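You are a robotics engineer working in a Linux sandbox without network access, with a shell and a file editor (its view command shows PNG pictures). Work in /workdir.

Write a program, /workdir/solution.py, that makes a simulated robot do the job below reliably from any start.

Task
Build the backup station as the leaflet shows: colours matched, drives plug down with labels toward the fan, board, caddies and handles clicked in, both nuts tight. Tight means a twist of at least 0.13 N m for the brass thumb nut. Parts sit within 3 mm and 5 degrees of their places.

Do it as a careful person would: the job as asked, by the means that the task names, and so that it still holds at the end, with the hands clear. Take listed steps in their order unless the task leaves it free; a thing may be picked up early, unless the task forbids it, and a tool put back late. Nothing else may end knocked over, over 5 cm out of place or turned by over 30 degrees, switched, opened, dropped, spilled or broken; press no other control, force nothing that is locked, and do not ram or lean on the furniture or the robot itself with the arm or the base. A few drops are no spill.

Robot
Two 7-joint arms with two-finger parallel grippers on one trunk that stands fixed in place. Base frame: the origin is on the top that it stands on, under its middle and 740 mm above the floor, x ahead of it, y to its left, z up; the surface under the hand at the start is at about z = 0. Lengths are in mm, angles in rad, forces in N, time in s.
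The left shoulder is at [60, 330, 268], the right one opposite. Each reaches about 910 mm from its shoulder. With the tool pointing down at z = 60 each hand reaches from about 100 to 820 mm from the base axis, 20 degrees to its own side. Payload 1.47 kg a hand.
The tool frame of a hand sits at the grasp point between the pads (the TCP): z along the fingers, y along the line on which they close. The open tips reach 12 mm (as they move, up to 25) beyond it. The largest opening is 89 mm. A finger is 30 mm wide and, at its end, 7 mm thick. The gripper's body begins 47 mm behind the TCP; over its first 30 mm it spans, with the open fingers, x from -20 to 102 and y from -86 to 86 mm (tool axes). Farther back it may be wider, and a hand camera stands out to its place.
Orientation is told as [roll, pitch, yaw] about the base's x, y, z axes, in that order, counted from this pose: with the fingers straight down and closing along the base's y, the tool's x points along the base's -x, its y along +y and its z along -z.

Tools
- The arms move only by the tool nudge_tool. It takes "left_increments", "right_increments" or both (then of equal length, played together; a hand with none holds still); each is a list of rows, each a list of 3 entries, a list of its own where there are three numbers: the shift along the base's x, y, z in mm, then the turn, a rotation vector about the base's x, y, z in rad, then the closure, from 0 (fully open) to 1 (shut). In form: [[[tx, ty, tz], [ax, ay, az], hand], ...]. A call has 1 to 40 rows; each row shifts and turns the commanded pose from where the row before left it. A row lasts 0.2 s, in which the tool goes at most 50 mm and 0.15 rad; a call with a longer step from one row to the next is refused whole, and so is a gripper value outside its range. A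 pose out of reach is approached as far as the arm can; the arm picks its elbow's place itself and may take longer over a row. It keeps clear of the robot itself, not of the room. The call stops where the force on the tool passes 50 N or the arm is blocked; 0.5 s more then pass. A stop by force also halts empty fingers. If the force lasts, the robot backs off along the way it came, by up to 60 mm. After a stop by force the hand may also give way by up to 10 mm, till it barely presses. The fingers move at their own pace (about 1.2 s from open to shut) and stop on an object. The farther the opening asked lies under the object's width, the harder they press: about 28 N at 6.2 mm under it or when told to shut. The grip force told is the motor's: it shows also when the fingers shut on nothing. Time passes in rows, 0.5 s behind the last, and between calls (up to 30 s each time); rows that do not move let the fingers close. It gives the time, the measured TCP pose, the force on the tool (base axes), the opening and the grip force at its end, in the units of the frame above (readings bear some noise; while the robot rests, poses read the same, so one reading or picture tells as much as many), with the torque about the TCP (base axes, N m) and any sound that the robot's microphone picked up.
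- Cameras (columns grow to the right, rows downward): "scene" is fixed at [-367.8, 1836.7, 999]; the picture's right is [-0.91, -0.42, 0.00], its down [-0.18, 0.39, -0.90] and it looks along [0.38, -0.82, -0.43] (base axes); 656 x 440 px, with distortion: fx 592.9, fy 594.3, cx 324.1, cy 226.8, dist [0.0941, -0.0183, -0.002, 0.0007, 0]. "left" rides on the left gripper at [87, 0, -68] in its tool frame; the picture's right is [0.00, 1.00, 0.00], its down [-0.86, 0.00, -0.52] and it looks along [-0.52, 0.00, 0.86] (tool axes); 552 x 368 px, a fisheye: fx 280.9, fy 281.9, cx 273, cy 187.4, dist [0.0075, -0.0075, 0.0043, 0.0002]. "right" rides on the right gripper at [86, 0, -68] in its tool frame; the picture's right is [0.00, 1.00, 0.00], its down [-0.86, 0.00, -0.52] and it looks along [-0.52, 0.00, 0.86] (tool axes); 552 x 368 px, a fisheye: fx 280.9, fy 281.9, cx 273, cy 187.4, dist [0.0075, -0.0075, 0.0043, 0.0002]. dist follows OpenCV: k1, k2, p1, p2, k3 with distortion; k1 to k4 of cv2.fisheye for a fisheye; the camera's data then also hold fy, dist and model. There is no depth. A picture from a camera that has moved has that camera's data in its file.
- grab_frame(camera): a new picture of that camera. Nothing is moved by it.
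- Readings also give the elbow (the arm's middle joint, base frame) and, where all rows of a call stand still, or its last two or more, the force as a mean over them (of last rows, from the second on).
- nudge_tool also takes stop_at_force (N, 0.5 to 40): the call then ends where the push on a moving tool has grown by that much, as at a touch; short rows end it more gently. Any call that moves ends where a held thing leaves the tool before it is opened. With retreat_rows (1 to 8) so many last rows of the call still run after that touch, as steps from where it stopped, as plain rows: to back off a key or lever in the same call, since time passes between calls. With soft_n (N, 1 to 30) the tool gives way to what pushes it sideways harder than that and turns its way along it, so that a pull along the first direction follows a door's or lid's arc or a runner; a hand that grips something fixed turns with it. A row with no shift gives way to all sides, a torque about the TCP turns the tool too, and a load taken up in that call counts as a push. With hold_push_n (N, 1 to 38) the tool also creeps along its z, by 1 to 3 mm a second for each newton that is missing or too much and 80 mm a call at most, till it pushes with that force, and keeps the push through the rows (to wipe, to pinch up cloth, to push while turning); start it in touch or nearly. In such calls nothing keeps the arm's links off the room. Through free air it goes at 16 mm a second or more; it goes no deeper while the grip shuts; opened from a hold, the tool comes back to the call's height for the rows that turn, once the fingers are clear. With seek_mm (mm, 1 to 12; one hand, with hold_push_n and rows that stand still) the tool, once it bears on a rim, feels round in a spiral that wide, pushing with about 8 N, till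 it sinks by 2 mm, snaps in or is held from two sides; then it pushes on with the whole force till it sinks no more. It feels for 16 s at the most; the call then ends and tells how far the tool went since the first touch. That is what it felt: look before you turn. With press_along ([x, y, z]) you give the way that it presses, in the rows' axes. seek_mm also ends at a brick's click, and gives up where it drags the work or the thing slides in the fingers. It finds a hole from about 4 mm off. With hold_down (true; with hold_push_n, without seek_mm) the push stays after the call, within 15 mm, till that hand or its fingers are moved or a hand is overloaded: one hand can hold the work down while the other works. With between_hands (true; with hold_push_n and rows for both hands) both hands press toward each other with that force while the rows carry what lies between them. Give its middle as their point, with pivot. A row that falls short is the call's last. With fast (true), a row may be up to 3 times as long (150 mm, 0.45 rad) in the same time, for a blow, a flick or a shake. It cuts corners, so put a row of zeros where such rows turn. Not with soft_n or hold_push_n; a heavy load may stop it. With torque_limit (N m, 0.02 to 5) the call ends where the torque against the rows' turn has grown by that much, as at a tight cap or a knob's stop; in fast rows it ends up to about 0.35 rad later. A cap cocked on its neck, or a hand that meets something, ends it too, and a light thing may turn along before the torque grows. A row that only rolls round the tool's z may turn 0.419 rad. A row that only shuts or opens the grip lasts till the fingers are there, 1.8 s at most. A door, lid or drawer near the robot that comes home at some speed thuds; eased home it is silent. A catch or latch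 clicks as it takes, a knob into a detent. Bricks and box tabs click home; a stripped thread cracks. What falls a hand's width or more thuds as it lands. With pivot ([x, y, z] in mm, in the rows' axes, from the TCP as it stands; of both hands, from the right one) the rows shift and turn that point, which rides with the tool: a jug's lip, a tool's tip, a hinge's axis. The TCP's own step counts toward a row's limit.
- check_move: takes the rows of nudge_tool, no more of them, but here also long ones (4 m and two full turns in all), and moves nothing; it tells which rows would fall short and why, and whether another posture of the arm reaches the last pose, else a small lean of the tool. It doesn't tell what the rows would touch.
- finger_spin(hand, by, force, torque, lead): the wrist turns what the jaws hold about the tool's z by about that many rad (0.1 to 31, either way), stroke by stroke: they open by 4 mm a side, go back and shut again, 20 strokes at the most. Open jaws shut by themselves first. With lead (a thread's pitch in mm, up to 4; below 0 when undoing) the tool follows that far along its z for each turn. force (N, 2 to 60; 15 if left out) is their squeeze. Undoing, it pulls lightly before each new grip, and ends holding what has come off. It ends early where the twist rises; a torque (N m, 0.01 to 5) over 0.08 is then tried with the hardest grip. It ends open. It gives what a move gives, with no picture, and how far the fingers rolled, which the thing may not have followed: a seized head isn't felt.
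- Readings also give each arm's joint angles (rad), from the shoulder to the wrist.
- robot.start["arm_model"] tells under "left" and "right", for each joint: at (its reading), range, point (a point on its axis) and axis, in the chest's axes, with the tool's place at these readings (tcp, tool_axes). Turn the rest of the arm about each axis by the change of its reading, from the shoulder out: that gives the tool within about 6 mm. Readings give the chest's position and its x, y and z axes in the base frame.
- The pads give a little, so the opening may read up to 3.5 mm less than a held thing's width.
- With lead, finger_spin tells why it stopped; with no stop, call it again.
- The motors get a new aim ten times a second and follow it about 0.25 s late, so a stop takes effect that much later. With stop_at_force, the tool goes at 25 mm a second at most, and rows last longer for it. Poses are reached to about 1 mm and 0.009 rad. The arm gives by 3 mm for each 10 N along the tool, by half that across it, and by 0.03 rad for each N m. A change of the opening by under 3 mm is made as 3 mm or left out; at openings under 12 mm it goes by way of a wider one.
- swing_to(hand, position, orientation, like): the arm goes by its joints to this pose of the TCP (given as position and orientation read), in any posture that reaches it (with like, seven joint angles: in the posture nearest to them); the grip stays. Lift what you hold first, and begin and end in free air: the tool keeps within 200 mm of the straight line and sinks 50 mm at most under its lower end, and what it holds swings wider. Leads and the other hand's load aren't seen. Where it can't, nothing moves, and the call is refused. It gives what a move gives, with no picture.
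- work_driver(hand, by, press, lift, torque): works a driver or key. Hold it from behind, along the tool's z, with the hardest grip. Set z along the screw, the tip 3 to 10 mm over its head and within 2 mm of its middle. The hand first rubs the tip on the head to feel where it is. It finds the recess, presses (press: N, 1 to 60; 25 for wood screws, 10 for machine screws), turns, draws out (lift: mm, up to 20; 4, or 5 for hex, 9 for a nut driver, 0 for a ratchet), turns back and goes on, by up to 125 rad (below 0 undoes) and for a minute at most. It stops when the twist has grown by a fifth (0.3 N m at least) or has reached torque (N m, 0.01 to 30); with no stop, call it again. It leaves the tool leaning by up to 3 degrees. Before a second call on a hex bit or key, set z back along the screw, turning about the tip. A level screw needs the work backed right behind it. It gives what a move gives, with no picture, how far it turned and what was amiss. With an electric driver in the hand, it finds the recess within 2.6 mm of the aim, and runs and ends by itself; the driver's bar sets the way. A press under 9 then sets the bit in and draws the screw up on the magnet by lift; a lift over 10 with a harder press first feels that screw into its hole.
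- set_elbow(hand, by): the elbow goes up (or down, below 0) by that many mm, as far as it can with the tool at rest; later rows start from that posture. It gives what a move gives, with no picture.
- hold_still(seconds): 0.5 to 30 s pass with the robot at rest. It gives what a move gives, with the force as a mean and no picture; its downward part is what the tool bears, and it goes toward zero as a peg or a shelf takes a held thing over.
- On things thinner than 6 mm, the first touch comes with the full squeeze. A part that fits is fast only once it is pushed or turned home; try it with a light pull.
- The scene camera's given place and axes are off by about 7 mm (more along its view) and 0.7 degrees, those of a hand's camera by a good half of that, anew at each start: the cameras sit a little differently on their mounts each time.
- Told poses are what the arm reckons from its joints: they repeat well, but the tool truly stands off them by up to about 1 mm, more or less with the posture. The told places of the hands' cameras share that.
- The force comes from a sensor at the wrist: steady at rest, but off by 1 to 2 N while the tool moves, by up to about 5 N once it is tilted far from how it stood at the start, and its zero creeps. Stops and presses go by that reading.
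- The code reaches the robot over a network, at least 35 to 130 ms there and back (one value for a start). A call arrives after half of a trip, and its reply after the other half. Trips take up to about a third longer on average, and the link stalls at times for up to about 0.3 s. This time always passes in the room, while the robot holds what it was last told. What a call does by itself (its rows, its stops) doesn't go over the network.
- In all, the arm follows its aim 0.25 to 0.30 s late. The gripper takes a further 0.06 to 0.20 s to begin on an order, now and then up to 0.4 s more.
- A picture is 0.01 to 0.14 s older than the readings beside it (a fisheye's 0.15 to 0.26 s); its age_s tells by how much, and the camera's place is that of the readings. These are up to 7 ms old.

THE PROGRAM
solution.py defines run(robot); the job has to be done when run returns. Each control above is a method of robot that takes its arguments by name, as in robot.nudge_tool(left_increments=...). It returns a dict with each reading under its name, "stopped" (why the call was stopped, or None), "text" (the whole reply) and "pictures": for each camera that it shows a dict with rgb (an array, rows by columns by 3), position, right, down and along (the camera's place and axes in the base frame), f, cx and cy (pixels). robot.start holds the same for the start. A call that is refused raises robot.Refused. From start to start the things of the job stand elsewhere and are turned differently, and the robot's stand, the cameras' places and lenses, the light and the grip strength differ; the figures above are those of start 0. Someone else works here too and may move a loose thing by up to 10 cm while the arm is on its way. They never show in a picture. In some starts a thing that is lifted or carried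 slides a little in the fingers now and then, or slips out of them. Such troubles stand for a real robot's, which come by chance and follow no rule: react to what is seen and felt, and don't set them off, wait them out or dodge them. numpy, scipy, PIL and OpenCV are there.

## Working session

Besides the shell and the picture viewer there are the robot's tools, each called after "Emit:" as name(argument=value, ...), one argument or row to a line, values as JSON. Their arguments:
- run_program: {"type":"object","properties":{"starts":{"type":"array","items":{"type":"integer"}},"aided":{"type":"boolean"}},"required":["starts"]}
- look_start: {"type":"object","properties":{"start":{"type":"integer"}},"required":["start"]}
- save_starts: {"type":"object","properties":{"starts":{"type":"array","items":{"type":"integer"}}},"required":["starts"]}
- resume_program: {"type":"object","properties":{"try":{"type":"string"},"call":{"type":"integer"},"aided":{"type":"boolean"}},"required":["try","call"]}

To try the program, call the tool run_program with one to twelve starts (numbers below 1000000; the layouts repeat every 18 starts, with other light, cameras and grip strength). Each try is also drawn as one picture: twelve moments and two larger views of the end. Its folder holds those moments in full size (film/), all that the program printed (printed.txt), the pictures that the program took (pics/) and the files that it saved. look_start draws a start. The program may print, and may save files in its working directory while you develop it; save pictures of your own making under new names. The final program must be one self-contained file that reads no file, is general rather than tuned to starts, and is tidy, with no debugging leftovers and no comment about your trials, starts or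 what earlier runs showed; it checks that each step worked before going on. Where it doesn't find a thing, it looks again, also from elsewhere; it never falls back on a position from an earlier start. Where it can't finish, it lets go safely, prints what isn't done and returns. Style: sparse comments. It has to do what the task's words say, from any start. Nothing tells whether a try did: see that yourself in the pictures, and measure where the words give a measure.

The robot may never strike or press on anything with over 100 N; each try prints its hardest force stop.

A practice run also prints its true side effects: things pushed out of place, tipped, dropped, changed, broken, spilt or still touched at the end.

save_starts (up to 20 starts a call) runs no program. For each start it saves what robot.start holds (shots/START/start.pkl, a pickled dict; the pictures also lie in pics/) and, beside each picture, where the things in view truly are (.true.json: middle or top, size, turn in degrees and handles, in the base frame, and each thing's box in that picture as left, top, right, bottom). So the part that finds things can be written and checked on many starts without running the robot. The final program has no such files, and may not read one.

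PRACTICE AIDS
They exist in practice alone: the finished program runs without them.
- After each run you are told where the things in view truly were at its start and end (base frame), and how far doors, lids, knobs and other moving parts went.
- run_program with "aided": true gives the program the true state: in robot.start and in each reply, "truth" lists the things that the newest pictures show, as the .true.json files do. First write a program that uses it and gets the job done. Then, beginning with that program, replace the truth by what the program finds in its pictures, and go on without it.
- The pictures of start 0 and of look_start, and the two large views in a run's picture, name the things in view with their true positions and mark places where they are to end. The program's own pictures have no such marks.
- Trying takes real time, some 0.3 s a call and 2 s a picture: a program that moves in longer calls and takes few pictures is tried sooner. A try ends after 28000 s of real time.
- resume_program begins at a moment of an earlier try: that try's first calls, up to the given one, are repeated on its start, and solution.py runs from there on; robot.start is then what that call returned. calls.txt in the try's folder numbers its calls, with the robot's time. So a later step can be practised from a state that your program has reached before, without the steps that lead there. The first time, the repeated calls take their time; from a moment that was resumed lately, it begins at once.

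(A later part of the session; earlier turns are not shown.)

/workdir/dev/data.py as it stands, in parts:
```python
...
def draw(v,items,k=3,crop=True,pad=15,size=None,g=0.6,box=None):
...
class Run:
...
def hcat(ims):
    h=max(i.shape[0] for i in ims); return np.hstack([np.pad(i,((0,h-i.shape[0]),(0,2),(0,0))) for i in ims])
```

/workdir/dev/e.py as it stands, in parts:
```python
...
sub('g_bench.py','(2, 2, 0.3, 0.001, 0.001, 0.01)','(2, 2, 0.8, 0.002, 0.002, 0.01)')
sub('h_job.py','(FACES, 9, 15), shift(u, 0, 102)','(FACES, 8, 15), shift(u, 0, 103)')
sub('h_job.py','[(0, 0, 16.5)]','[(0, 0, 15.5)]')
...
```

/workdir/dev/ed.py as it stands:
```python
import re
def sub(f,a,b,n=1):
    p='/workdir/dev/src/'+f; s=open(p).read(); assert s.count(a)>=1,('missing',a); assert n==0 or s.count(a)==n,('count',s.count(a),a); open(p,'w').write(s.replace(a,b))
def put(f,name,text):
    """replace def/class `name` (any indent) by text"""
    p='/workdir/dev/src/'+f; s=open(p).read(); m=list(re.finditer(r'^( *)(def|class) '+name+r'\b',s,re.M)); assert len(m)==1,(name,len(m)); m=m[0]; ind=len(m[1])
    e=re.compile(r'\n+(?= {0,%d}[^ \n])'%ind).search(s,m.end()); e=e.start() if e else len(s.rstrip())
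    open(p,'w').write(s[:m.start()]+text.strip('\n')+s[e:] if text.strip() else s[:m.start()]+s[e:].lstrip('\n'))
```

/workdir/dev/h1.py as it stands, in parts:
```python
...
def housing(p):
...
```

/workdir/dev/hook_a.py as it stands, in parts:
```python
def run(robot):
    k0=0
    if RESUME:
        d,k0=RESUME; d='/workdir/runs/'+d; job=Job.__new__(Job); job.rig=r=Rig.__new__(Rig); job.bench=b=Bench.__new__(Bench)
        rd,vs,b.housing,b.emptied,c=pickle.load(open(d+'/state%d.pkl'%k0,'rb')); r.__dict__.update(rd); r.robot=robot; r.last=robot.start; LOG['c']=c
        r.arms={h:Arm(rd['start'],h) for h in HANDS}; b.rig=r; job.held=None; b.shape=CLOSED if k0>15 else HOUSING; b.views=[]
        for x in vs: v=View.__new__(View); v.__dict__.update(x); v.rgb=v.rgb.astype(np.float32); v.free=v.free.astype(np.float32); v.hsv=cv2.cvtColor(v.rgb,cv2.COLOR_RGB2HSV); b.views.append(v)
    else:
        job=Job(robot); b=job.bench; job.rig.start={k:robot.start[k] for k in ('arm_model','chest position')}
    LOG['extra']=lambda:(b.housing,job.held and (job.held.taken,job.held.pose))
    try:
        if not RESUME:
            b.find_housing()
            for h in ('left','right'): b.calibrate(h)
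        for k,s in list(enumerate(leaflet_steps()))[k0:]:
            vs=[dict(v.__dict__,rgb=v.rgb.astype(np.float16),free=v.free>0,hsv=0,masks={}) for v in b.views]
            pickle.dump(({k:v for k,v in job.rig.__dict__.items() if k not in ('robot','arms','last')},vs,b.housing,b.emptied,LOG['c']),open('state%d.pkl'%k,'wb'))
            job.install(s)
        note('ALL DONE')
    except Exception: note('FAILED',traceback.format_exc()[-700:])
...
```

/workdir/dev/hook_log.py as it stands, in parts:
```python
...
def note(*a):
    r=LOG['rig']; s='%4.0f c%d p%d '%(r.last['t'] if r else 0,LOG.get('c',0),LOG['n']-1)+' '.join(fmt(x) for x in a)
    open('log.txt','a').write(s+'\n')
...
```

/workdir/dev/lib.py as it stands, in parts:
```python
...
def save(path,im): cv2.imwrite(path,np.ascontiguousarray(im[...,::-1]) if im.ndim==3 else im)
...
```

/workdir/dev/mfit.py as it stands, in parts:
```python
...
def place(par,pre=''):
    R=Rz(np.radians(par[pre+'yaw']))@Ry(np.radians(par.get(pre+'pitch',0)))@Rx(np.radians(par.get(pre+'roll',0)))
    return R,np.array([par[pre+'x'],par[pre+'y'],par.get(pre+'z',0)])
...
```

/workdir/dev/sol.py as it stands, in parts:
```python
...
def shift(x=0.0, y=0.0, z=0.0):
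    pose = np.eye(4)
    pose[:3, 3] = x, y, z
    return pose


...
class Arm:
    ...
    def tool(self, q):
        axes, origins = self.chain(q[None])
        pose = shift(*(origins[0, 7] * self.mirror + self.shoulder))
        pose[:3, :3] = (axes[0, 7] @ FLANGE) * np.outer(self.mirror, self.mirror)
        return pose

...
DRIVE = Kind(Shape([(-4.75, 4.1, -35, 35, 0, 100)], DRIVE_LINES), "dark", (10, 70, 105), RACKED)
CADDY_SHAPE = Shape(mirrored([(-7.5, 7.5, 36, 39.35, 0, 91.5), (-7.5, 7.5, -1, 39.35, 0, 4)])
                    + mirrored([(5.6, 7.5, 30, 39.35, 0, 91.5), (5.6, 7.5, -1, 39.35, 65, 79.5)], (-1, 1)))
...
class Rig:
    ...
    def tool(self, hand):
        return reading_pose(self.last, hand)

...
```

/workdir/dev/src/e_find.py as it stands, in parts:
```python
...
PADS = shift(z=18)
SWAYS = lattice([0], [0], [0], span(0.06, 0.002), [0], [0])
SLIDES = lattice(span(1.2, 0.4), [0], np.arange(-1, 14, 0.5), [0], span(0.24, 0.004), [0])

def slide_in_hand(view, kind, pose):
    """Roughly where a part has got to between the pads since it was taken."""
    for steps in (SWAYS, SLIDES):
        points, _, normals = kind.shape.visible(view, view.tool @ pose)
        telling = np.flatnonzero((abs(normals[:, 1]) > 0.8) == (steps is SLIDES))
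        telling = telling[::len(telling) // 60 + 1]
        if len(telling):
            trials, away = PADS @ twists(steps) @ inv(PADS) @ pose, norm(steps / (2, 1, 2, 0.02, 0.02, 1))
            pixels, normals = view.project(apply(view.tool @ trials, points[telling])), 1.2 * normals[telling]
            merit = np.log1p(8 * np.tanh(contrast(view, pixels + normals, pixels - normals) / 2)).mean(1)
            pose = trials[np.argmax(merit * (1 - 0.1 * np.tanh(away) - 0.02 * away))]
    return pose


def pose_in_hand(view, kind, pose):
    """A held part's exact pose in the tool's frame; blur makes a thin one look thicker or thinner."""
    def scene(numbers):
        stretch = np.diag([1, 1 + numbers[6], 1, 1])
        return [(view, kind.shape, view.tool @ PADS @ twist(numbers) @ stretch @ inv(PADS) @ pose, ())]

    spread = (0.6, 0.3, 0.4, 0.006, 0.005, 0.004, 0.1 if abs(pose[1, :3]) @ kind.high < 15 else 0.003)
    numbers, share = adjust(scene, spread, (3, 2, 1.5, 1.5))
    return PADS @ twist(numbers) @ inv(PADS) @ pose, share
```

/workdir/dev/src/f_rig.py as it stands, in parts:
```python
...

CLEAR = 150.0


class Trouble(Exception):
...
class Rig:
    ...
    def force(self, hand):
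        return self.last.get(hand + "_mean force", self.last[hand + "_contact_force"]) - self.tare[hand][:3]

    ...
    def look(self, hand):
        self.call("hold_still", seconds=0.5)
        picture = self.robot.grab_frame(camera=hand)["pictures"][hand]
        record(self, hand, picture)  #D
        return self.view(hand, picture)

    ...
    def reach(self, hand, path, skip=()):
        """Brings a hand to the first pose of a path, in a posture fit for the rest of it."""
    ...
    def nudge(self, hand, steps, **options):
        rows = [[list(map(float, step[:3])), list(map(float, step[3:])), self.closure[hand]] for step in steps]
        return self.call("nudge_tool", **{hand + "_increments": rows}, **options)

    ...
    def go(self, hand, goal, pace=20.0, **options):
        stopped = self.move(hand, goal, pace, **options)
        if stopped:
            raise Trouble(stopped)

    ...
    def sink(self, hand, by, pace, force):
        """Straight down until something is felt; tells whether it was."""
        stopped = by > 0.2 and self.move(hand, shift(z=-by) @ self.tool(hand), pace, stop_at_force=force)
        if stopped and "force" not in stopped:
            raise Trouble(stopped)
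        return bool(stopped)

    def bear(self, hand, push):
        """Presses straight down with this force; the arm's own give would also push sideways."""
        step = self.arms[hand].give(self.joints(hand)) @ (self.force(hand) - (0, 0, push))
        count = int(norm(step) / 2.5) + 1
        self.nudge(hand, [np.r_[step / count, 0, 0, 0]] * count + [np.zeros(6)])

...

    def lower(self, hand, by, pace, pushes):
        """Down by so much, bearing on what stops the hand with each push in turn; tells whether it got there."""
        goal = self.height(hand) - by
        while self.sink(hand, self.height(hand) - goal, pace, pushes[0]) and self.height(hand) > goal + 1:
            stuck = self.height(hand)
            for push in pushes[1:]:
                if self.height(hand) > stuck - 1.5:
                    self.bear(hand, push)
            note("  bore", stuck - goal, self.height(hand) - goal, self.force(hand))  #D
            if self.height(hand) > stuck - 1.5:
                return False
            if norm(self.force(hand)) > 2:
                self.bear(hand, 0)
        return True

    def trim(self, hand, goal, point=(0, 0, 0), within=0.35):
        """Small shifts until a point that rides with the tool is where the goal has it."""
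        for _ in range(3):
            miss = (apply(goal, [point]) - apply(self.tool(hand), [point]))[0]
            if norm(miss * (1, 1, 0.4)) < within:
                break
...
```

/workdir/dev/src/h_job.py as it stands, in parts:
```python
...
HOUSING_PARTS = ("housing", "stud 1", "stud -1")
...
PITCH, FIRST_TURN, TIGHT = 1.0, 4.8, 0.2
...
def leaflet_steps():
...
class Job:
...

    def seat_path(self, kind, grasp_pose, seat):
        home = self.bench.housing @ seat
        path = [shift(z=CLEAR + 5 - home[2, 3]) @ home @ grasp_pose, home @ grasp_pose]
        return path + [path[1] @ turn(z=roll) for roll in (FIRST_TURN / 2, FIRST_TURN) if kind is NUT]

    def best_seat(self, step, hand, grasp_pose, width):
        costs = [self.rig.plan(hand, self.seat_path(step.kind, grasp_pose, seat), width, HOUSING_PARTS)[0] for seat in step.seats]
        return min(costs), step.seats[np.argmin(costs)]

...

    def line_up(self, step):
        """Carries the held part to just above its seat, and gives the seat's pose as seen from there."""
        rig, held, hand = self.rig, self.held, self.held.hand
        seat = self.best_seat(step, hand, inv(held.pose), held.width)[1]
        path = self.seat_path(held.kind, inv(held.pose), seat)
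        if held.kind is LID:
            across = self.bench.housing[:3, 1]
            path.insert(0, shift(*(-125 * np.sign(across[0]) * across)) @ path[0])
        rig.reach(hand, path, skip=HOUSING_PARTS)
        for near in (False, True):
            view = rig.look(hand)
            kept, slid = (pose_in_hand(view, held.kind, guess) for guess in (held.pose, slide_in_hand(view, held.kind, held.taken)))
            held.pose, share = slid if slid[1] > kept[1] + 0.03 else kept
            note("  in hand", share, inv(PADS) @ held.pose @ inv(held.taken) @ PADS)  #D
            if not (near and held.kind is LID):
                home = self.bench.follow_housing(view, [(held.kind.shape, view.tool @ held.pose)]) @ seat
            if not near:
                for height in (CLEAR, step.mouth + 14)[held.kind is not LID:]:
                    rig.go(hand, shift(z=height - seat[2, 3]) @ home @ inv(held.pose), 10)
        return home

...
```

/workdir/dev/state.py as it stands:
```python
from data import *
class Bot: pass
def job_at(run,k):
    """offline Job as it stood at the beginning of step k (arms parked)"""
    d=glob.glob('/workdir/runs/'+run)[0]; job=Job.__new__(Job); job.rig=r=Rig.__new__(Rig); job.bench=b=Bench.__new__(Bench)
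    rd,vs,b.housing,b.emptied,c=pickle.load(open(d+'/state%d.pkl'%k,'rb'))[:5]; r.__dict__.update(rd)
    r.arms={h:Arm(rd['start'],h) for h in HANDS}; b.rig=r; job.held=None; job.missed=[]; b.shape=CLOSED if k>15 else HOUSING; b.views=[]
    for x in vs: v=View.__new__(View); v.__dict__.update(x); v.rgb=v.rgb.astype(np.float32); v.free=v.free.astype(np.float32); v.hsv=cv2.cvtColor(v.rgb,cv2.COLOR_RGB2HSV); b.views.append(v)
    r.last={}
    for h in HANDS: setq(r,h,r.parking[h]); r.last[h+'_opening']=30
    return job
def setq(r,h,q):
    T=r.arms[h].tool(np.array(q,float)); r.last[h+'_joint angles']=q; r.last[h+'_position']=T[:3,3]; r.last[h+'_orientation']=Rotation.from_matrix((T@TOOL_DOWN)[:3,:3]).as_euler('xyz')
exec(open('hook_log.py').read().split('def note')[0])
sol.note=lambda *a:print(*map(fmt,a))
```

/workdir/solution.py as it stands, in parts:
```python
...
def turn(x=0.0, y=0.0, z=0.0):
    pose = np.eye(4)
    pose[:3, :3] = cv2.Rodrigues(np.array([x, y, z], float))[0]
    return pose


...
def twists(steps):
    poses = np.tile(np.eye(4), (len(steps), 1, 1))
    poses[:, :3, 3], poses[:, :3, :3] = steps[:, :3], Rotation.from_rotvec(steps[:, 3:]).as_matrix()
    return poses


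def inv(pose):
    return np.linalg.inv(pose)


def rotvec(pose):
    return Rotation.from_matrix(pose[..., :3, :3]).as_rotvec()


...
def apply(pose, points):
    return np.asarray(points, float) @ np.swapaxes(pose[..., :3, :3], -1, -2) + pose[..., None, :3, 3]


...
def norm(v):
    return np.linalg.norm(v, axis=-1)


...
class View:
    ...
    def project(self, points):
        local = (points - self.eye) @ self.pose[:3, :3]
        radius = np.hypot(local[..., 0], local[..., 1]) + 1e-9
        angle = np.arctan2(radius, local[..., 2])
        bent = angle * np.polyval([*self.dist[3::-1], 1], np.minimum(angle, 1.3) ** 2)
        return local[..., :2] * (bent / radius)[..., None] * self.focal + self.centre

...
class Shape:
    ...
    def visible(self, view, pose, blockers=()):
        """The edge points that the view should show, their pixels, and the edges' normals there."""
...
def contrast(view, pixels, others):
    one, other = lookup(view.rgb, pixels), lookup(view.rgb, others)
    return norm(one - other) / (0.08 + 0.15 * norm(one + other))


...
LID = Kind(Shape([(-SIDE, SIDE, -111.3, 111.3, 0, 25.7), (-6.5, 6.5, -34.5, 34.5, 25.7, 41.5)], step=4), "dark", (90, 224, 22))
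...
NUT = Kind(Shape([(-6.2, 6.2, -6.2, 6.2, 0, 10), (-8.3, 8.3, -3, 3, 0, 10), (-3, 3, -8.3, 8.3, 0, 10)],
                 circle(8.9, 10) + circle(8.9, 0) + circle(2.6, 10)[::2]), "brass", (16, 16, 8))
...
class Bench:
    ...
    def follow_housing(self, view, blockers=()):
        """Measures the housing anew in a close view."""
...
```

```bash
cd /workdir/dev; ./st 020_start76 'drive in the blue' 100 | grep -v -e bore -e candid | awk '/stuck/{n++; if(n>5)next} /in hand/{n=0} 1' | head -60
```

```text
c322 p45 == drive in the blue caddy
c322 p45 choice 0.73 [left True 0.0]
c328 p47 front [0.13 0.34]
c328 p47 choice 0.8 [left True 0.0]
c332 p48 close left - 0.58 0.69 <471.6 197.2 5.9|-0 0 -1575>
c338 p48 taken 497.7 70.4 <0.3 0.0 0.3|0 -4 0>
c343 p49 in hand 0.61 <0.0 -0.6 0.2|2 2 0>
c343 p49 housing 0.81 <0.9 -0.5 -0.1|0 0 -1>
c346 p50 in hand 0.66 <0.0 -0.5 2.2|5 24 2>
c346 p50 housing 0.82 <-0.1 0.4 -0.2|0 0 -1>
c353 p50 stuck [0.0 0.0] 99.2 -7.03
c362 p50 stuck [0.0 -2.5] 99.5 36.7
c371 p50 stuck [0.0 -5.0] 98.8 -25.7
c380 p50 stuck [0.0 2.5] 98.7 31.1
c389 p50 stuck [-1.7 0.0] 99.1 -4.66
c508 p50 TROUBLE it does not go in
c517 p53 in hand 0.55 <-0.4 -0.6 2.5|0 25 3>
c517 p53 housing 0.81 <0.4 -0.6 -0.0|-0 0 2>
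c520 p54 in hand 0.58 <-0.9 -0.6 2.7|-1 17 4>
c520 p54 housing 0.84 <-0.1 0.4 -0.1|-0 0 1>
c524 p54 stuck [0.0 0.0] 98.3 8.4
c532 p54 stuck [0.0 -2.5] 98.3 10.4
c541 p54 stuck [0.0 2.5] 98.6 8.46
c550 p54 stuck [-1.7 0.0] 99.4 -45.1
c559 p54 stuck [-1.7 2.5] 100.1 -21.9
c688 p54 TROUBLE it does not go in
c697 p57 in hand 0.71 <-0.9 -0.6 2.5|-2 12 6>
c697 p57 housing 0.84 <-0.3 -0.2 0.0|-0 1 -3>
c700 p58 in hand 0.65 <-0.9 -0.6 2.1|-1 7 6>
c700 p58 housing 0.79 <0.2 0.1 -0.2|-0 0 0>
c704 p58 stuck [0.0 0.0] 99.6 -36.7
c713 p58 stuck [0.0 2.5] 98.7 6.15
c722 p58 stuck [-1.7 2.5] 99.7 -33.5
c731 p58 stuck [0.0 5.0] 98.0 31.5
c739 p58 stuck [1.7 2.5] 99.0 8.77
c870 p58 TROUBLE it does not go in
c879 p61 in hand 0.72 <-0.5 -0.5 1.9|-1 7 7>
c879 p61 housing 0.84 <-0.3 0.1 -0.1|0 0 0>
c882 p62 in hand 0.76 <-0.2 -0.5 1.9|-1 17 8>
c882 p62 housing 0.85 <0.0 0.1 -0.1|-0 0 1>
c889 p62 stuck [0.0 0.0] 98.4 6.83
c897 p62 stuck [0.0 -2.5] 98.4 -1.15
c906 p62 stuck [0.0 2.5] 99.1 45.0
c915 p62 stuck [-1.7 0.0] 99.7 -40.7
c924 p62 stuck [1.7 0.0] 99.5 38.5
c1056 p62 TROUBLE it does not go in
c1065 p65 in hand 0.7 <-0.0 -0.5 1.6|1 22 11>
c1065 p65 housing 0.84 <0.3 0.0 0.1|-0 -0 0>
c1068 p66 in hand 0.72 <-0.2 -0.4 1.3|3 27 11>
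c1068 p66 housing 0.83 <-0.1 -0.0 -0.2|-0 0 -1>
c1075 p66 stuck [0.0 0.0] 98.2 -6.86
c1081 p66 stuck [0.0 -2.5] 98.6 -27.4
c1087 p66 stuck [0.0 2.5] 98.6 -4.28
c1094 p66 stuck [-1.7 0.0] 100.3 -27.2
c1102 p66 stuck [-1.7 2.5] 100.5 -44.7
c1234 p66 TROUBLE it does not go in
c1243 p69 in hand 0.89 <-0.0 -0.3 1.3|1 28 14>
c1243 p69 housing 0.82 <0.1 -0.0 0.1|0 0 1>
c1246 p70 in hand 0.81 <0.1 -0.4 1.4|-1 35 17>
c1246 p70 housing 0.82 <0.0 0.1 -0.2|-0 0 -0>
```

```bash
cd /workdir/dev; ./st 020_start76 'drive in the blue' 100 | tail -12 | head -8; ./st 020_start76 'drive in the blue' 100 | sed -n '12,16p'; for r in 019 020; do for d in ../runs/${r}_*; do echo -n "$(basename $d | cut -c10-): "; ./lg $d | awk '/ == /{if(n!="")printf "%s ", c; n=$3; c=0} / stuck /{c++} END{print c}'; done; done; cat > /tmp/t.py <<'EOF'
from state import *
R=Run('020_start76'); ims=[]
for k in (50,58,70):
    v=R[k]; H,(t,p)=v.extra; ims.append(draw(v,[(DRIVE.shape,v.tool@t),(CADDY_SHAPE,H@shift(32,0,10),[(DRIVE.shape,v.tool@t)])],3,box=(165,20,385,300),size=440))
save('/tmp/a.png',hcat(ims))
EOF
./py /tmp/t.py
```

```text
c1234 p66 TROUBLE it does not go in
c1243 p69 in hand 0.89 <-0.0 -0.3 1.3|1 28 14>
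c1243 p69 housing 0.82 <0.1 -0.0 0.1|0 0 1>
c1246 p70 in hand 0.81 <0.1 -0.4 1.4|-1 35 17>
c1246 p70 housing 0.82 <0.0 0.1 -0.2|-0 0 -0>
c1252 p70 bore 7.56 3.76 [0.9 -2.3 1.4]
c1254 p70 fed <-0.3 -0.9 77.5|1 7 1>
c1255 p70 down <0.4 -0.6 7.3|-1 5 0> [0.5 -0.2 2.5]
c353 p50 bore 9.63 9.43 [-0.5 0.3 9.4]
c353 p50 stuck [0.0 0.0] 99.2 -7.03
c362 p50 bore 10.1 9.74 [-1.2 1.0 9.0]
c362 p50 stuck [0.0 -2.5] 99.5 36.7
c371 p50 bore 10.2 9.03 [-0.1 0.4 9.5]
36: 0 0 0 0 0 0 0 0 0 0 0 0 0 0 0 0 0
37: 0 0 0 0 0 0 0 0 0 0 0 0 0 0 0 0 0 0
56: 0 0 0 0 0 0 0 0 0 0 0 0 1 0 0 0 0
57: 0 0 0 0 0 0 0 0 0 0 0 0 0
58: 0 0 0 0 0 0 0 0 0 0 0 0 0
61: 0 0 0 0 0 0 0 0 0 0 0 0 0 0 0 1 0
65: 0 0 0 0 0 0 0 0 0 0 0 0 0 0 1 0 0 0
71: 0 0 0 0 0 0 0 0 0 0 0 0 0 2 0 7 0 0
75: 0 0 0 0 0 0 0 0 0 0 0 0 0 0 0 0 0
76: 0 0 0 0 0 0 0 100 0 67 0 0 0 2 0 0 0
77: 0
78: 0 0 0 0 0 0 0 0 0 0 0 0 0 0 0 4 0 0
80: 0 0 0 0 0 0 0 0 0 0 0 0 0 0 0 0 0 0
82: 0 0 0 0 0 0 0 0 0 0 0 0 0 0 0 0 0 0
84: 0 0 0 0 0 0 0 40 0 4 0 1 0 0 0 9 0 0
85: 0 0 0 0 0 0 0 0 0 0 0 2 0 0 0 0 0 0
86: 0 0 0 0 0
87: 0 0 0 0 0 0 0 0 0 0 0 0 0 0 0 0 0 0
```

View /tmp/a.png

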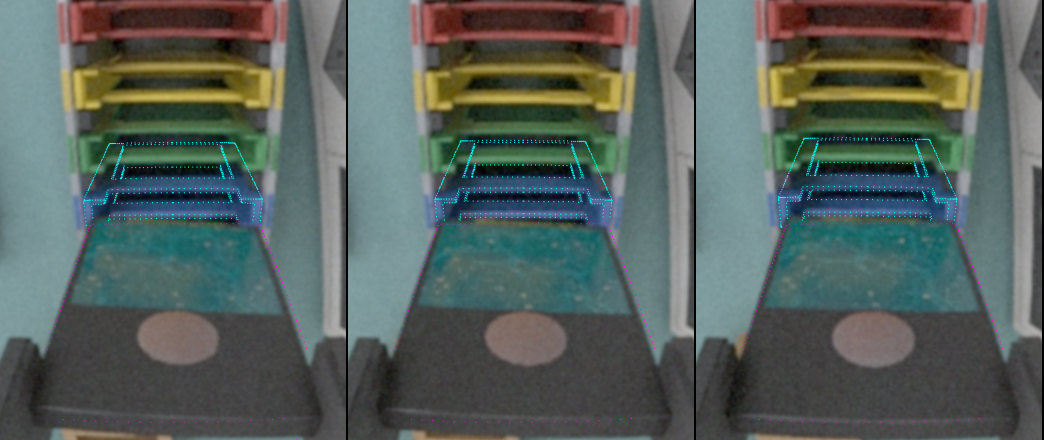

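```bash
cd /workdir/dev; pr(){ ./st $1 "$2" 100 | awk '/in hand/{h=$0} /stuck/{if(h!=""){print "";print h;h="";n=0}; if(n++<'$3')printf "%s,%s %s %d; ",$4,$5,$6,$7} / fed /{print ""; print h; print}' | tr -d '[]'; }; pr 020_start76 'drive in the blue' 20 | head -5;  pr 020_start76 'drive in the yellow' 12; pr 020_start84 'drive in the blue' 12;  pr 020_start84 'lid' 12; pr 019_start71 'lid' 12
```

```text
c346 p50 in hand 0.66 <0.0 -0.5 2.2|5 24 2>
0.0,0.0 99.2 -7; 0.0,-2.5 99.5 36; 0.0,-5.0 98.8 -25; 0.0,2.5 98.7 31; -1.7,0.0 99.1 -4; 1.7,0.0 99.1 19; -1.7,-2.5 98.9 -6; 1.7,-2.5 99.4 23; -1.7,-5.0 99.3 -16; 1.7,-5.0 98.9 -33; -3.4,0.0 100.3 -37; -1.7,2.5 99.0 0; 1.7,2.5 99.1 22; 3.4,0.0 99.1 19; -3.4,-2.5 99.7 -33; 0.0,5.0 98.1 28; -3.4,2.5 98.8 43; 3.4,-2.5 99.8 -37; 3.4,2.5 100.0 -42; -1.7,5.0 98.1 30; 
c520 p54 in hand 0.58 <-0.9 -0.6 2.7|-1 17 4>
0.0,0.0 98.3 8; 0.0,-2.5 98.3 10; 0.0,2.5 98.6 8; -1.7,0.0 99.4 -45; -1.7,2.5 100.1 -21; 0.0,5.0 97.8 32; 1.7,2.5 98.2 25; 1.7,0.0 99.0 22; -1.7,-2.5 99.1 -29; 1.7,-2.5 98.9 23; 0.0,-5.0 98.1 -29; -3.4,0.0 99.0 -34; -1.7,5.0 97.5 29; -3.4,2.5 99.3 -21; 1.7,5.0 97.8 18; 3.4,2.5 98.5 11; -3.4,5.0 97.7 29; 3.4,0.0 98.6 27; -1.7,-5.0 98.3 -29; -3.4,-2.5 99.1 -31; 

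c1334 p82 in hand 0.69 <-0.2 0.5 0.5|6 -4 -2>
0.0,0.0 100.9 42; 0.0,-2.5 100.9 -16; -1.7,-2.5 101.4 -34; 0.0,2.5 100.9 21; -1.7,0.0 101.5 -34; 1.7,0.0 100.3 0; -1.7,2.5 100.9 13; 1.7,-2.5 101.3 -31; 1.7,2.5 100.4 -20; 0.0,5.0 100.0 18; -1.7,5.0 99.9 29; -3.4,0.0 101.3 -30; 
c1507 p86 in hand 0.7 <0.3 0.7 0.9|9 6 -6>
0.0,0.0 99.2 -11; 0.0,-2.5 100.6 0; 0.0,2.5 100.0 27; -1.7,0.0 100.1 4; 1.7,0.0 99.2 5; -1.7,-2.5 100.3 1; 1.7,-2.5 99.6 -12; 0.0,-5.0 99.8 -19; -3.4,0.0 100.8 -33; -1.7,2.5 100.0 31; 3.4,0.0 100.9 -44; 1.7,2.5 98.3 30; 
c1685 p90 in hand 0.76 <0.1 0.4 0.7|0 23 -2>
0.0,0.0 100.5 31; 0.0,-2.5 100.6 17; -1.7,-2.5 100.6 20; 0.0,-5.0 99.6 -35; 1.7,-2.5 99.6 -9; 0.0,2.5 100.2 39; -1.7,-5.0 99.9 -40; -1.7,0.0 100.8 -13; 1.7,0.0 99.3 -26; -3.4,-2.5 100.9 0; 3.4,-2.5 99.4 -18; -1.7,2.5 101.4 -46; 
c1862 p94 in hand 0.74 <0.4 0.6 0.7|5 39 -8>
0.0,0.0 99.1 -22; 0.0,2.5 98.1 25; 0.0,-2.5 99.0 4; -1.7,0.0 100.1 8; 1.7,0.0 97.9 21; -1.7,-2.5 100.2 31; 0.0,-5.0 99.8 -30; 

c1923 p94 fed <1.1 -0.6 76.9|-10 2 -10>

c330 p50 in hand 0.8 <-0.3 0.2 1.3|-0 16 -3>
0.0,0.0 98.7 -10; 0.0,-2.5 100.4 -32; 0.0,2.5 98.9 -15; -1.7,0.0 98.6 -11; 1.7,0.0 100.4 -28; -1.7,2.5 98.6 0; 1.7,2.5 100.5 -22; 0.0,5.0 98.9 38; -1.7,5.0 99.1 25; -3.4,2.5 100.0 8; 3.4,2.5 100.8 -27; 1.7,5.0 98.8 36; 
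c503 p54 in hand 0.77 <-0.1 0.2 0.6|-1 -0 -1>
0.0,0.0 99.5 -5; 0.0,-2.5 99.6 12; 0.0,2.5 99.5 -8; -1.7,0.0 101.0 28; -1.7,-2.5 101.1 33; 0.0,-5.0 99.9 -31; 1.7,-2.5 99.0 -19; -1.7,-5.0 100.0 -32; 1.7,0.0 99.2 0; -3.4,-2.5 101.1 31; 1.7,-5.0 100.0 -21; 3.4,-2.5 100.7 -13; 
c683 p58 in hand 0.78 <0.2 0.3 0.8|2 12 -4>
c690 p58 fed <-0.3 0.4 76.4|-2 6 -6>

c1193 p130 in hand 0.88 <-1.7 -0.2 -0.1|-3 7 -3>
0.0,0.0 111.9 29; 0.0,-1.7 108.0 87; 0.0,1.7 112.0 26; -1.7,0.0 112.7 100; 1.7,0.0 112.0 21; -1.7,-1.7 112.7 -4; -1.7,1.7 113.2 53; 1.7,-1.7 112.9 -27; 1.7,1.7 105.7 -21; 

c1303 p130 fed <1.1 -0.3 0.6|38 -9 26>

c778 p106 in hand 0.66 <-1.1 -0.0 -0.2|2 5 -1>
0.0,0.0 121.3 -33; 0.0,-1.7 121.3 0; 0.0,1.7 120.9 -43; -1.7,0.0 121.2 -17; 1.7,0.0 110.3 -84; -1.7,-1.7 113.6 -66; -1.7,1.7 107.5 -65; 

c847 p106 fed <2.5 0.1 1.1|18 1 10>
```

```bash
cd /workdir/dev; cat > /tmp/e1.py <<'EOF'
from ed import *
put('f_rig.py','trim','''
    def trim(self, hand, goal, point=(0, 0, 0)):
        """Small moves until the tool is square to the goal and a point that rides with it is in place."""
        for left in (3, 2, 1, 0):
            here = self.tool(hand)
            miss, askew = (apply(goal, [point]) - apply(here, [point]))[0], rotvec(goal @ inv(here))
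            askew *= (abs(askew) > (0.005, 0.005, 0.0025)) * (left > 0)
            if norm(miss * (1, 1, 0.4)) < 0.35 and not askew.any():
                break
            self.nudge(hand, [np.r_[miss - np.cross(askew, here[:3, :3] @ point), askew]])
        note("  trim", left, inv(goal) @ self.tool(hand))  #D
''')
put('f_rig.py','lower','''
    def lower(self, hand, by, pace, pushes):
        """Down by so much, bearing on what stops the hand and twisting a little; tells whether it got there."""
        goal = self.height(hand) - by
        while self.sink(hand, self.height(hand) - goal, pace, pushes[0]) and self.height(hand) > goal + 1:
            stuck = self.height(hand)
            for push, yaw in [(push, 0) for push in pushes[1:]] + [(0, yaw) for yaw in np.diff(WIGGLE)]:
                if push:
                    self.bear(hand, push)
                else:
                    self.nudge(hand, [(0, 0, 0, 0, 0, yaw)])
                if self.height(hand) < stuck - 1.5:
                    break
            note("  bore", stuck - goal, self.height(hand) - goal, push, yaw * 1000, self.force(hand))  #D
            if self.height(hand) >= stuck - 1.5:
                return False
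            if norm(self.force(hand)) > 2:
                self.bear(hand, 0)
        return True
''')
sub('f_rig.py','CLEAR = 150.0\n','CLEAR = 150.0\nWIGGLE = (0, 0.013, -0.013, 0.026, -0.026, 0)\n')
put('e_find.py','slide_in_hand','''
def slide_in_hand(views, kind, pose):
    """Roughly where a part has got to between the pads since it was taken."""
    for steps in (SWAYS, SLIDES):
        points, _, normals = kind.shape.visible(views[-1], views[-1].tool @ pose)
        telling = np.flatnonzero((abs(normals[:, 1]) > 0.8) == (steps is SLIDES))
        telling = telling[::len(telling) // 60 + 1]
        if len(telling):
            trials, away = PADS @ twists(steps) @ inv(PADS) @ pose, norm(steps / (2, 1, 2, 0.02, 0.02, 1))
            pixels, normals = views[-1].project(apply(views[-1].tool @ trials, points[telling])), 1.2 * normals[telling]
            merit = sum(np.log1p(8 * np.tanh(contrast(view, pixels + normals, pixels - normals) / 2)).mean(1) for view in views)
            pose = trials[np.argmax(merit * (1 - 0.1 * np.tanh(away) - 0.02 * away))]
    return pose
''')
sub('e_find.py','def pose_in_hand(view, kind, pose):','def pose_in_hand(views, kind, pose):')
sub('e_find.py','@ stretch @ inv(PADS) @ pose, ())]','@ stretch @ inv(PADS) @ pose, ()) for view in views]')
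put('h_job.py','line_up','''
    def line_up(self, step):
        """Carries the held part to just above its seat, and gives the seat's pose as seen on the way."""
        rig, held, hand, kind = self.rig, self.held, self.held.hand, self.held.kind
        seat = self.best_seat(step, hand, inv(held.pose), held.width)[1]
        rig.reach(hand, self.seat_path(kind, inv(held.pose), seat), skip=HOUSING_PARTS)
        views = []
        for height in (None, CLEAR, step.mouth + 14):
            if height:
                rig.go(hand, shift(z=height - seat[2, 3]) @ self.bench.housing @ seat @ inv(held.pose), 12)
            views.append(rig.look(hand))
            kept, slid = (pose_in_hand(views, kind, guess) for guess in (held.taken, slide_in_hand(views, kind, held.taken)))
            held.pose, share = slid if slid[1] > kept[1] + 0.03 else kept
            note("  in hand", share, inv(PADS) @ held.pose @ inv(held.taken) @ PADS)  #D
            if (height is None) == (kind is LID):
                self.bench.follow_housing(views[-1], [(kind.shape, rig.tool(hand) @ held.pose)])
        return self.bench.housing @ seat
''')
put('h_job.py','seat_path','''
    def seat_path(self, kind, grasp_pose, seat):
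        """From beside the housing, where the part shows against the bench, to its seat."""
        home, across = self.bench.housing @ seat, self.bench.housing[:3, 1]
        over, aside = shift(z=CLEAR + 5 - home[2, 3]) @ home @ grasp_pose, 125 if kind is LID else 0 if kind is NUT else 90
        path = [shift(*(-aside * np.sign(across[0]) * across)) @ over, over, home @ grasp_pose]
        return path + [path[-1] @ turn(z=roll) for roll in (FIRST_TURN / 2, FIRST_TURN) if kind is NUT]
''')
EOF
./py /tmp/e1.py; sed -i 's/d,k0=RESUME;/d,k0,k1=RESUME;/; s/    k0=0/    k0,k1=0,99/; s/\[k0:\]/[k0:k1+1]/' hook_a.py
cat > rs <<'EOF'
#!/bin/bash
# rs RUN first last [more hooks]: build for a resume, print the call number
r=$1; a=$2; b=$3; shift 3; ./mk hook_log.py hook_a.py "$@"; echo "RESUME=('$r',$a,$b)" >> ../solution.py; ./lg ../runs/$r | grep ' == ' | grep -F "== $(./py -c "from sol import *;print(leaflet_steps()[$a].name)")"
EOF
chmod +x rs; ./rs 020_start76 7 10
```

```text
c322 p45 == drive in the blue caddy
```

Emit:
resume_program(
  try="020_start76",
  call=322,
)

```text
start 76: the program ran to its end; ended at 876 s after 329 calls; force stops 0; side effects: none; picture: runs/021_start76/film.png
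truly, at the start (base frame, mm): backup station housing middle [481.0, -20.0, 68.0], turned -103.0 degrees; backup drive middle [481.0, 312.0, 56.0], turned -94.0 degrees; backup drive middle [478.0, 274.0, 56.0], turned 86.0 degrees; backup drive middle [475.0, 236.0, 56.0], turned 86.0 degrees; backup drive middle [473.0, 198.0, 56.0], turned -94.0 degrees; case fan middle [470.0, 154.0, 46.0], turned -94.0 degrees; dust filter middle [331.0, -425.0, 55.0], turned -103.0 degrees; station lid middle [290.0, 35.0, 21.0], turned 87.0 degrees; red caddy middle [368.0, -260.0, 52.0], turned -103.0 degrees; red caddy handle middle [195.0, 230.0, 8.0], turned -172.0 degrees; yellow caddy middle [348.0, -348.0, 52.0], turned -103.0 degrees; yellow caddy handle middle [244.0, 350.0, 8.0], turned -173.0 degrees; green caddy middle [378.0, -216.0, 52.0], turned -103.0 degrees; green caddy handle middle [359.0, 219.0, 10.0], turned -95.0 degrees; blue caddy middle [358.0, -304.0, 52.0], turned -103.0 degrees; blue caddy handle middle [360.0, 276.0, 10.0], turned -79.0 degrees
truly, at the end (base frame, mm): backup station housing middle [481.0, -20.0, 68.0], turned -103.0 degrees; backup drive middle [487.0, 3.0, 64.0], turned -103.0 degrees; backup drive middle [493.0, 30.0, 64.0], turned -103.0 degrees; backup drive middle [480.0, -24.0, 64.0], turned -103.0 degrees; backup drive middle [474.0, -52.0, 64.0], turned -103.0 degrees; case fan middle [467.0, -80.0, 64.0], turned -103.0 degrees; dust filter middle [462.0, -102.0, 59.0], turned -103.0 degrees; station lid middle [290.0, 35.0, 21.0], turned 87.0 degrees; red caddy middle [493.0, 30.0, 56.0], turned -103.0 degrees; red caddy handle middle [195.0, 230.0, 8.0], turned -172.0 degrees; yellow caddy middle [487.0, 3.0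, 56.0], turned -103.0 degrees; yellow caddy handle middle [244.0, 350.0, 8.0], turned -173.0 degrees; green caddy middle [480.0, -24.0, 56.0], turned -103.0 degrees; green caddy handle middle [359.0, 219.0, 10.0], turned -95.0 degrees; blue caddy middle [474.0, -52.0, 56.0], turned -103.0 degrees; blue caddy handle middle [360.0, 276.0, 10.0], turned -79.0 degrees
```

```bash
cd /workdir/dev; ./st 021 'drive' 100 | grep -E 'in hand|trim|bore|stuck|fed|==|FAIL'
```

```text
c322 p-1 == drive in the blue caddy
c338 p2 trim 0 <0.2 -0.7 -0.0|-5 -3 3>
c344 p3 in hand 0.66 <-0.1 0.4 0.8|6 -3 -2>
c347 p4 in hand 0.66 <-0.1 0.4 0.7|7 -1 -2>
c350 p5 in hand 0.64 <-0.1 0.5 0.7|8 2 -3>
c355 p5 trim 0 <0.1 -0.4 -0.3|1 1 1>
c362 p5 bore 10.0 4.11 0 -52.0 [2.8 -1.7 0.1]
c364 p5 fed <-0.7 -0.1 76.6|3 -0 -31>
c379 p6 == drive in the green caddy
c395 p9 trim 0 <0.4 -0.6 -0.2|5 3 2>
c401 p10 in hand 0.88 <-0.2 0.1 1.6|-5 0 -2>
c404 p11 in hand 0.89 <-0.3 0.1 1.6|-4 1 -2>
c407 p12 in hand 0.89 <0.0 0.1 1.4|-3 -1 -2>
c412 p12 trim 0 <0.8 -0.6 0.7|-5 -2 5>
c413 p12 fed <0.4 -0.4 77.0|5 -6 -3>
c428 p13 == drive in the yellow caddy
c444 p16 trim 0 <0.4 0.4 0.0|-3 3 -2>
c450 p17 in hand 0.48 <-0.2 0.3 0.2|2 0 -0>
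c453 p18 in hand 0.64 <-0.3 0.5 0.6|10 -1 -3>
c456 p19 in hand 0.62 <-0.3 0.6 0.7|11 -1 -3>
c461 p19 trim 0 <-0.2 0.2 -0.3|-5 -1 6>
c469 p19 bore 10.2 9.58 0 26.0 [0.4 0.3 7.6]
c469 p19 stuck [0.0 0.0] 99.6 -9.49
c475 p19 trim 0 <0.2 0.3 0.1|4 -1 3>
c483 p19 bore 11.4 10.6 0 26.0 [-0.3 -0.4 7.8]
c483 p19 stuck [0.0 -2.5] 100.6 21.4
c490 p19 trim 0 <-0.3 0.4 -0.6|3 -4 1>
c498 p19 bore 10.0 9.54 0 26.0 [-0.1 0.6 8.9]
c498 p19 stuck [0.0 -5.0] 99.6 -31.3
c504 p19 trim 0 <0.6 -0.3 0.0|-5 -4 1>
c512 p19 bore 10.6 10.1 0 26.0 [0.1 -0.3 6.8]
c512 p19 stuck [0.0 2.5] 100.1 31.7
c516 p19 trim 2 <0.1 -0.2 0.3|-1 -2 1>
c524 p19 bore 10.8 10.3 0 26.0 [-1.1 -0.7 8.6]
c524 p19 stuck [-1.7 0.0] 100.3 33.1
c531 p19 trim 0 <-0.8 -0.1 -0.4|-1 3 2>
c539 p19 bore 11.2 10.7 0 26.0 [-0.9 -0.4 7.9]
c539 p19 stuck [-1.7 -2.5] 100.7 39.9
c546 p19 trim 0 <0.4 0.7 -0.9|3 2 3>
c554 p19 bore 9.93 10.0 0 26.0 [-0.9 0.2 8.5]
c554 p19 stuck [-1.7 -5.0] 100.0 -15.1
c561 p19 trim 0 <-0.0 0.4 0.1|-0 -0 3>
c569 p19 bore 9.83 9.73 0 26.0 [0.3 0.7 8.1]
c569 p19 stuck [1.7 -5.0] 99.7 -12.5
c572 p19 trim 3 <-0.1 0.3 -0.4|1 0 -0>
c579 p19 bore 10.7 8.97 0 -52.0 [2.1 -1.1 5.7]
c585 p19 bore 8.87 3.47 0 -26.0 [2.5 -1.6 0.0]
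c587 p19 fed <0.7 -0.4 75.8|-2 -2 -41>
c602 p20 == drive in the red caddy
c615 p23 trim 3 <-0.2 -0.2 0.3|2 -5 -2>
c621 p24 in hand 0.86 <-0.5 0.1 1.6|-4 1 -1>
c624 p25 in hand 0.87 <-0.6 0.1 1.6|-4 2 -2>
c627 p26 in hand 0.83 <-0.2 0.1 1.3|-3 -0 -2>
c632 p26 trim 0 <0.1 0.7 -0.1|-1 -3 2>
c634 p26 bore 7.28 4.08 6 0 [0.1 -1.9 1.3]
c636 p26 fed <0.8 -0.7 77.3|7 -3 -3>
```

```bash
cd /workdir; ls dev dev/src; wc -l dev/src/*; cat dev/mk
```

```text
dev:
__pycache__
cand.py
closes.py
data.py
e.py
ed.py
f1.py
f2.py
f3.py
fake.py
feas.py
h1.py
h2.py
h3.py
hook_a.py
hook_b.py
hook_c.py
hook_log.py
hook_show.py
hook_survey.py
ih.py
lg
lib.py
mfit.py
mk
pfit.py
py
rs
s1.py
sol.py
src
st
state.py
sum.sh
t.py
top.py

dev/src:
a_geo.py
b_arm.py
c_view.py
d_parts.py
e_find.py
f_rig.py
g_bench.py
h_job.py
   97 dev/src/a_geo.py
  137 dev/src/b_arm.py
  248 dev/src/c_view.py
   67 dev/src/d_parts.py
  197 dev/src/e_find.py
  273 dev/src/f_rig.py
  141 dev/src/g_bench.py
  440 dev/src/h_job.py
 1600 total
#!/bin/bash
# mk [hook]: concatenate src/*.py to dev/sol.py and solution.py (with optional dev hook)
cd /workdir/dev; first=1; for f in src/*.py; do [ $first = 1 ] || printf '\n\n'; first=0; cat $f; done > sol.py
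cp sol.py ../solution.py
if [ -n "$1" ]; then printf '\n\n' >> ../solution.py; cat "$@" >> ../solution.py; fi
```

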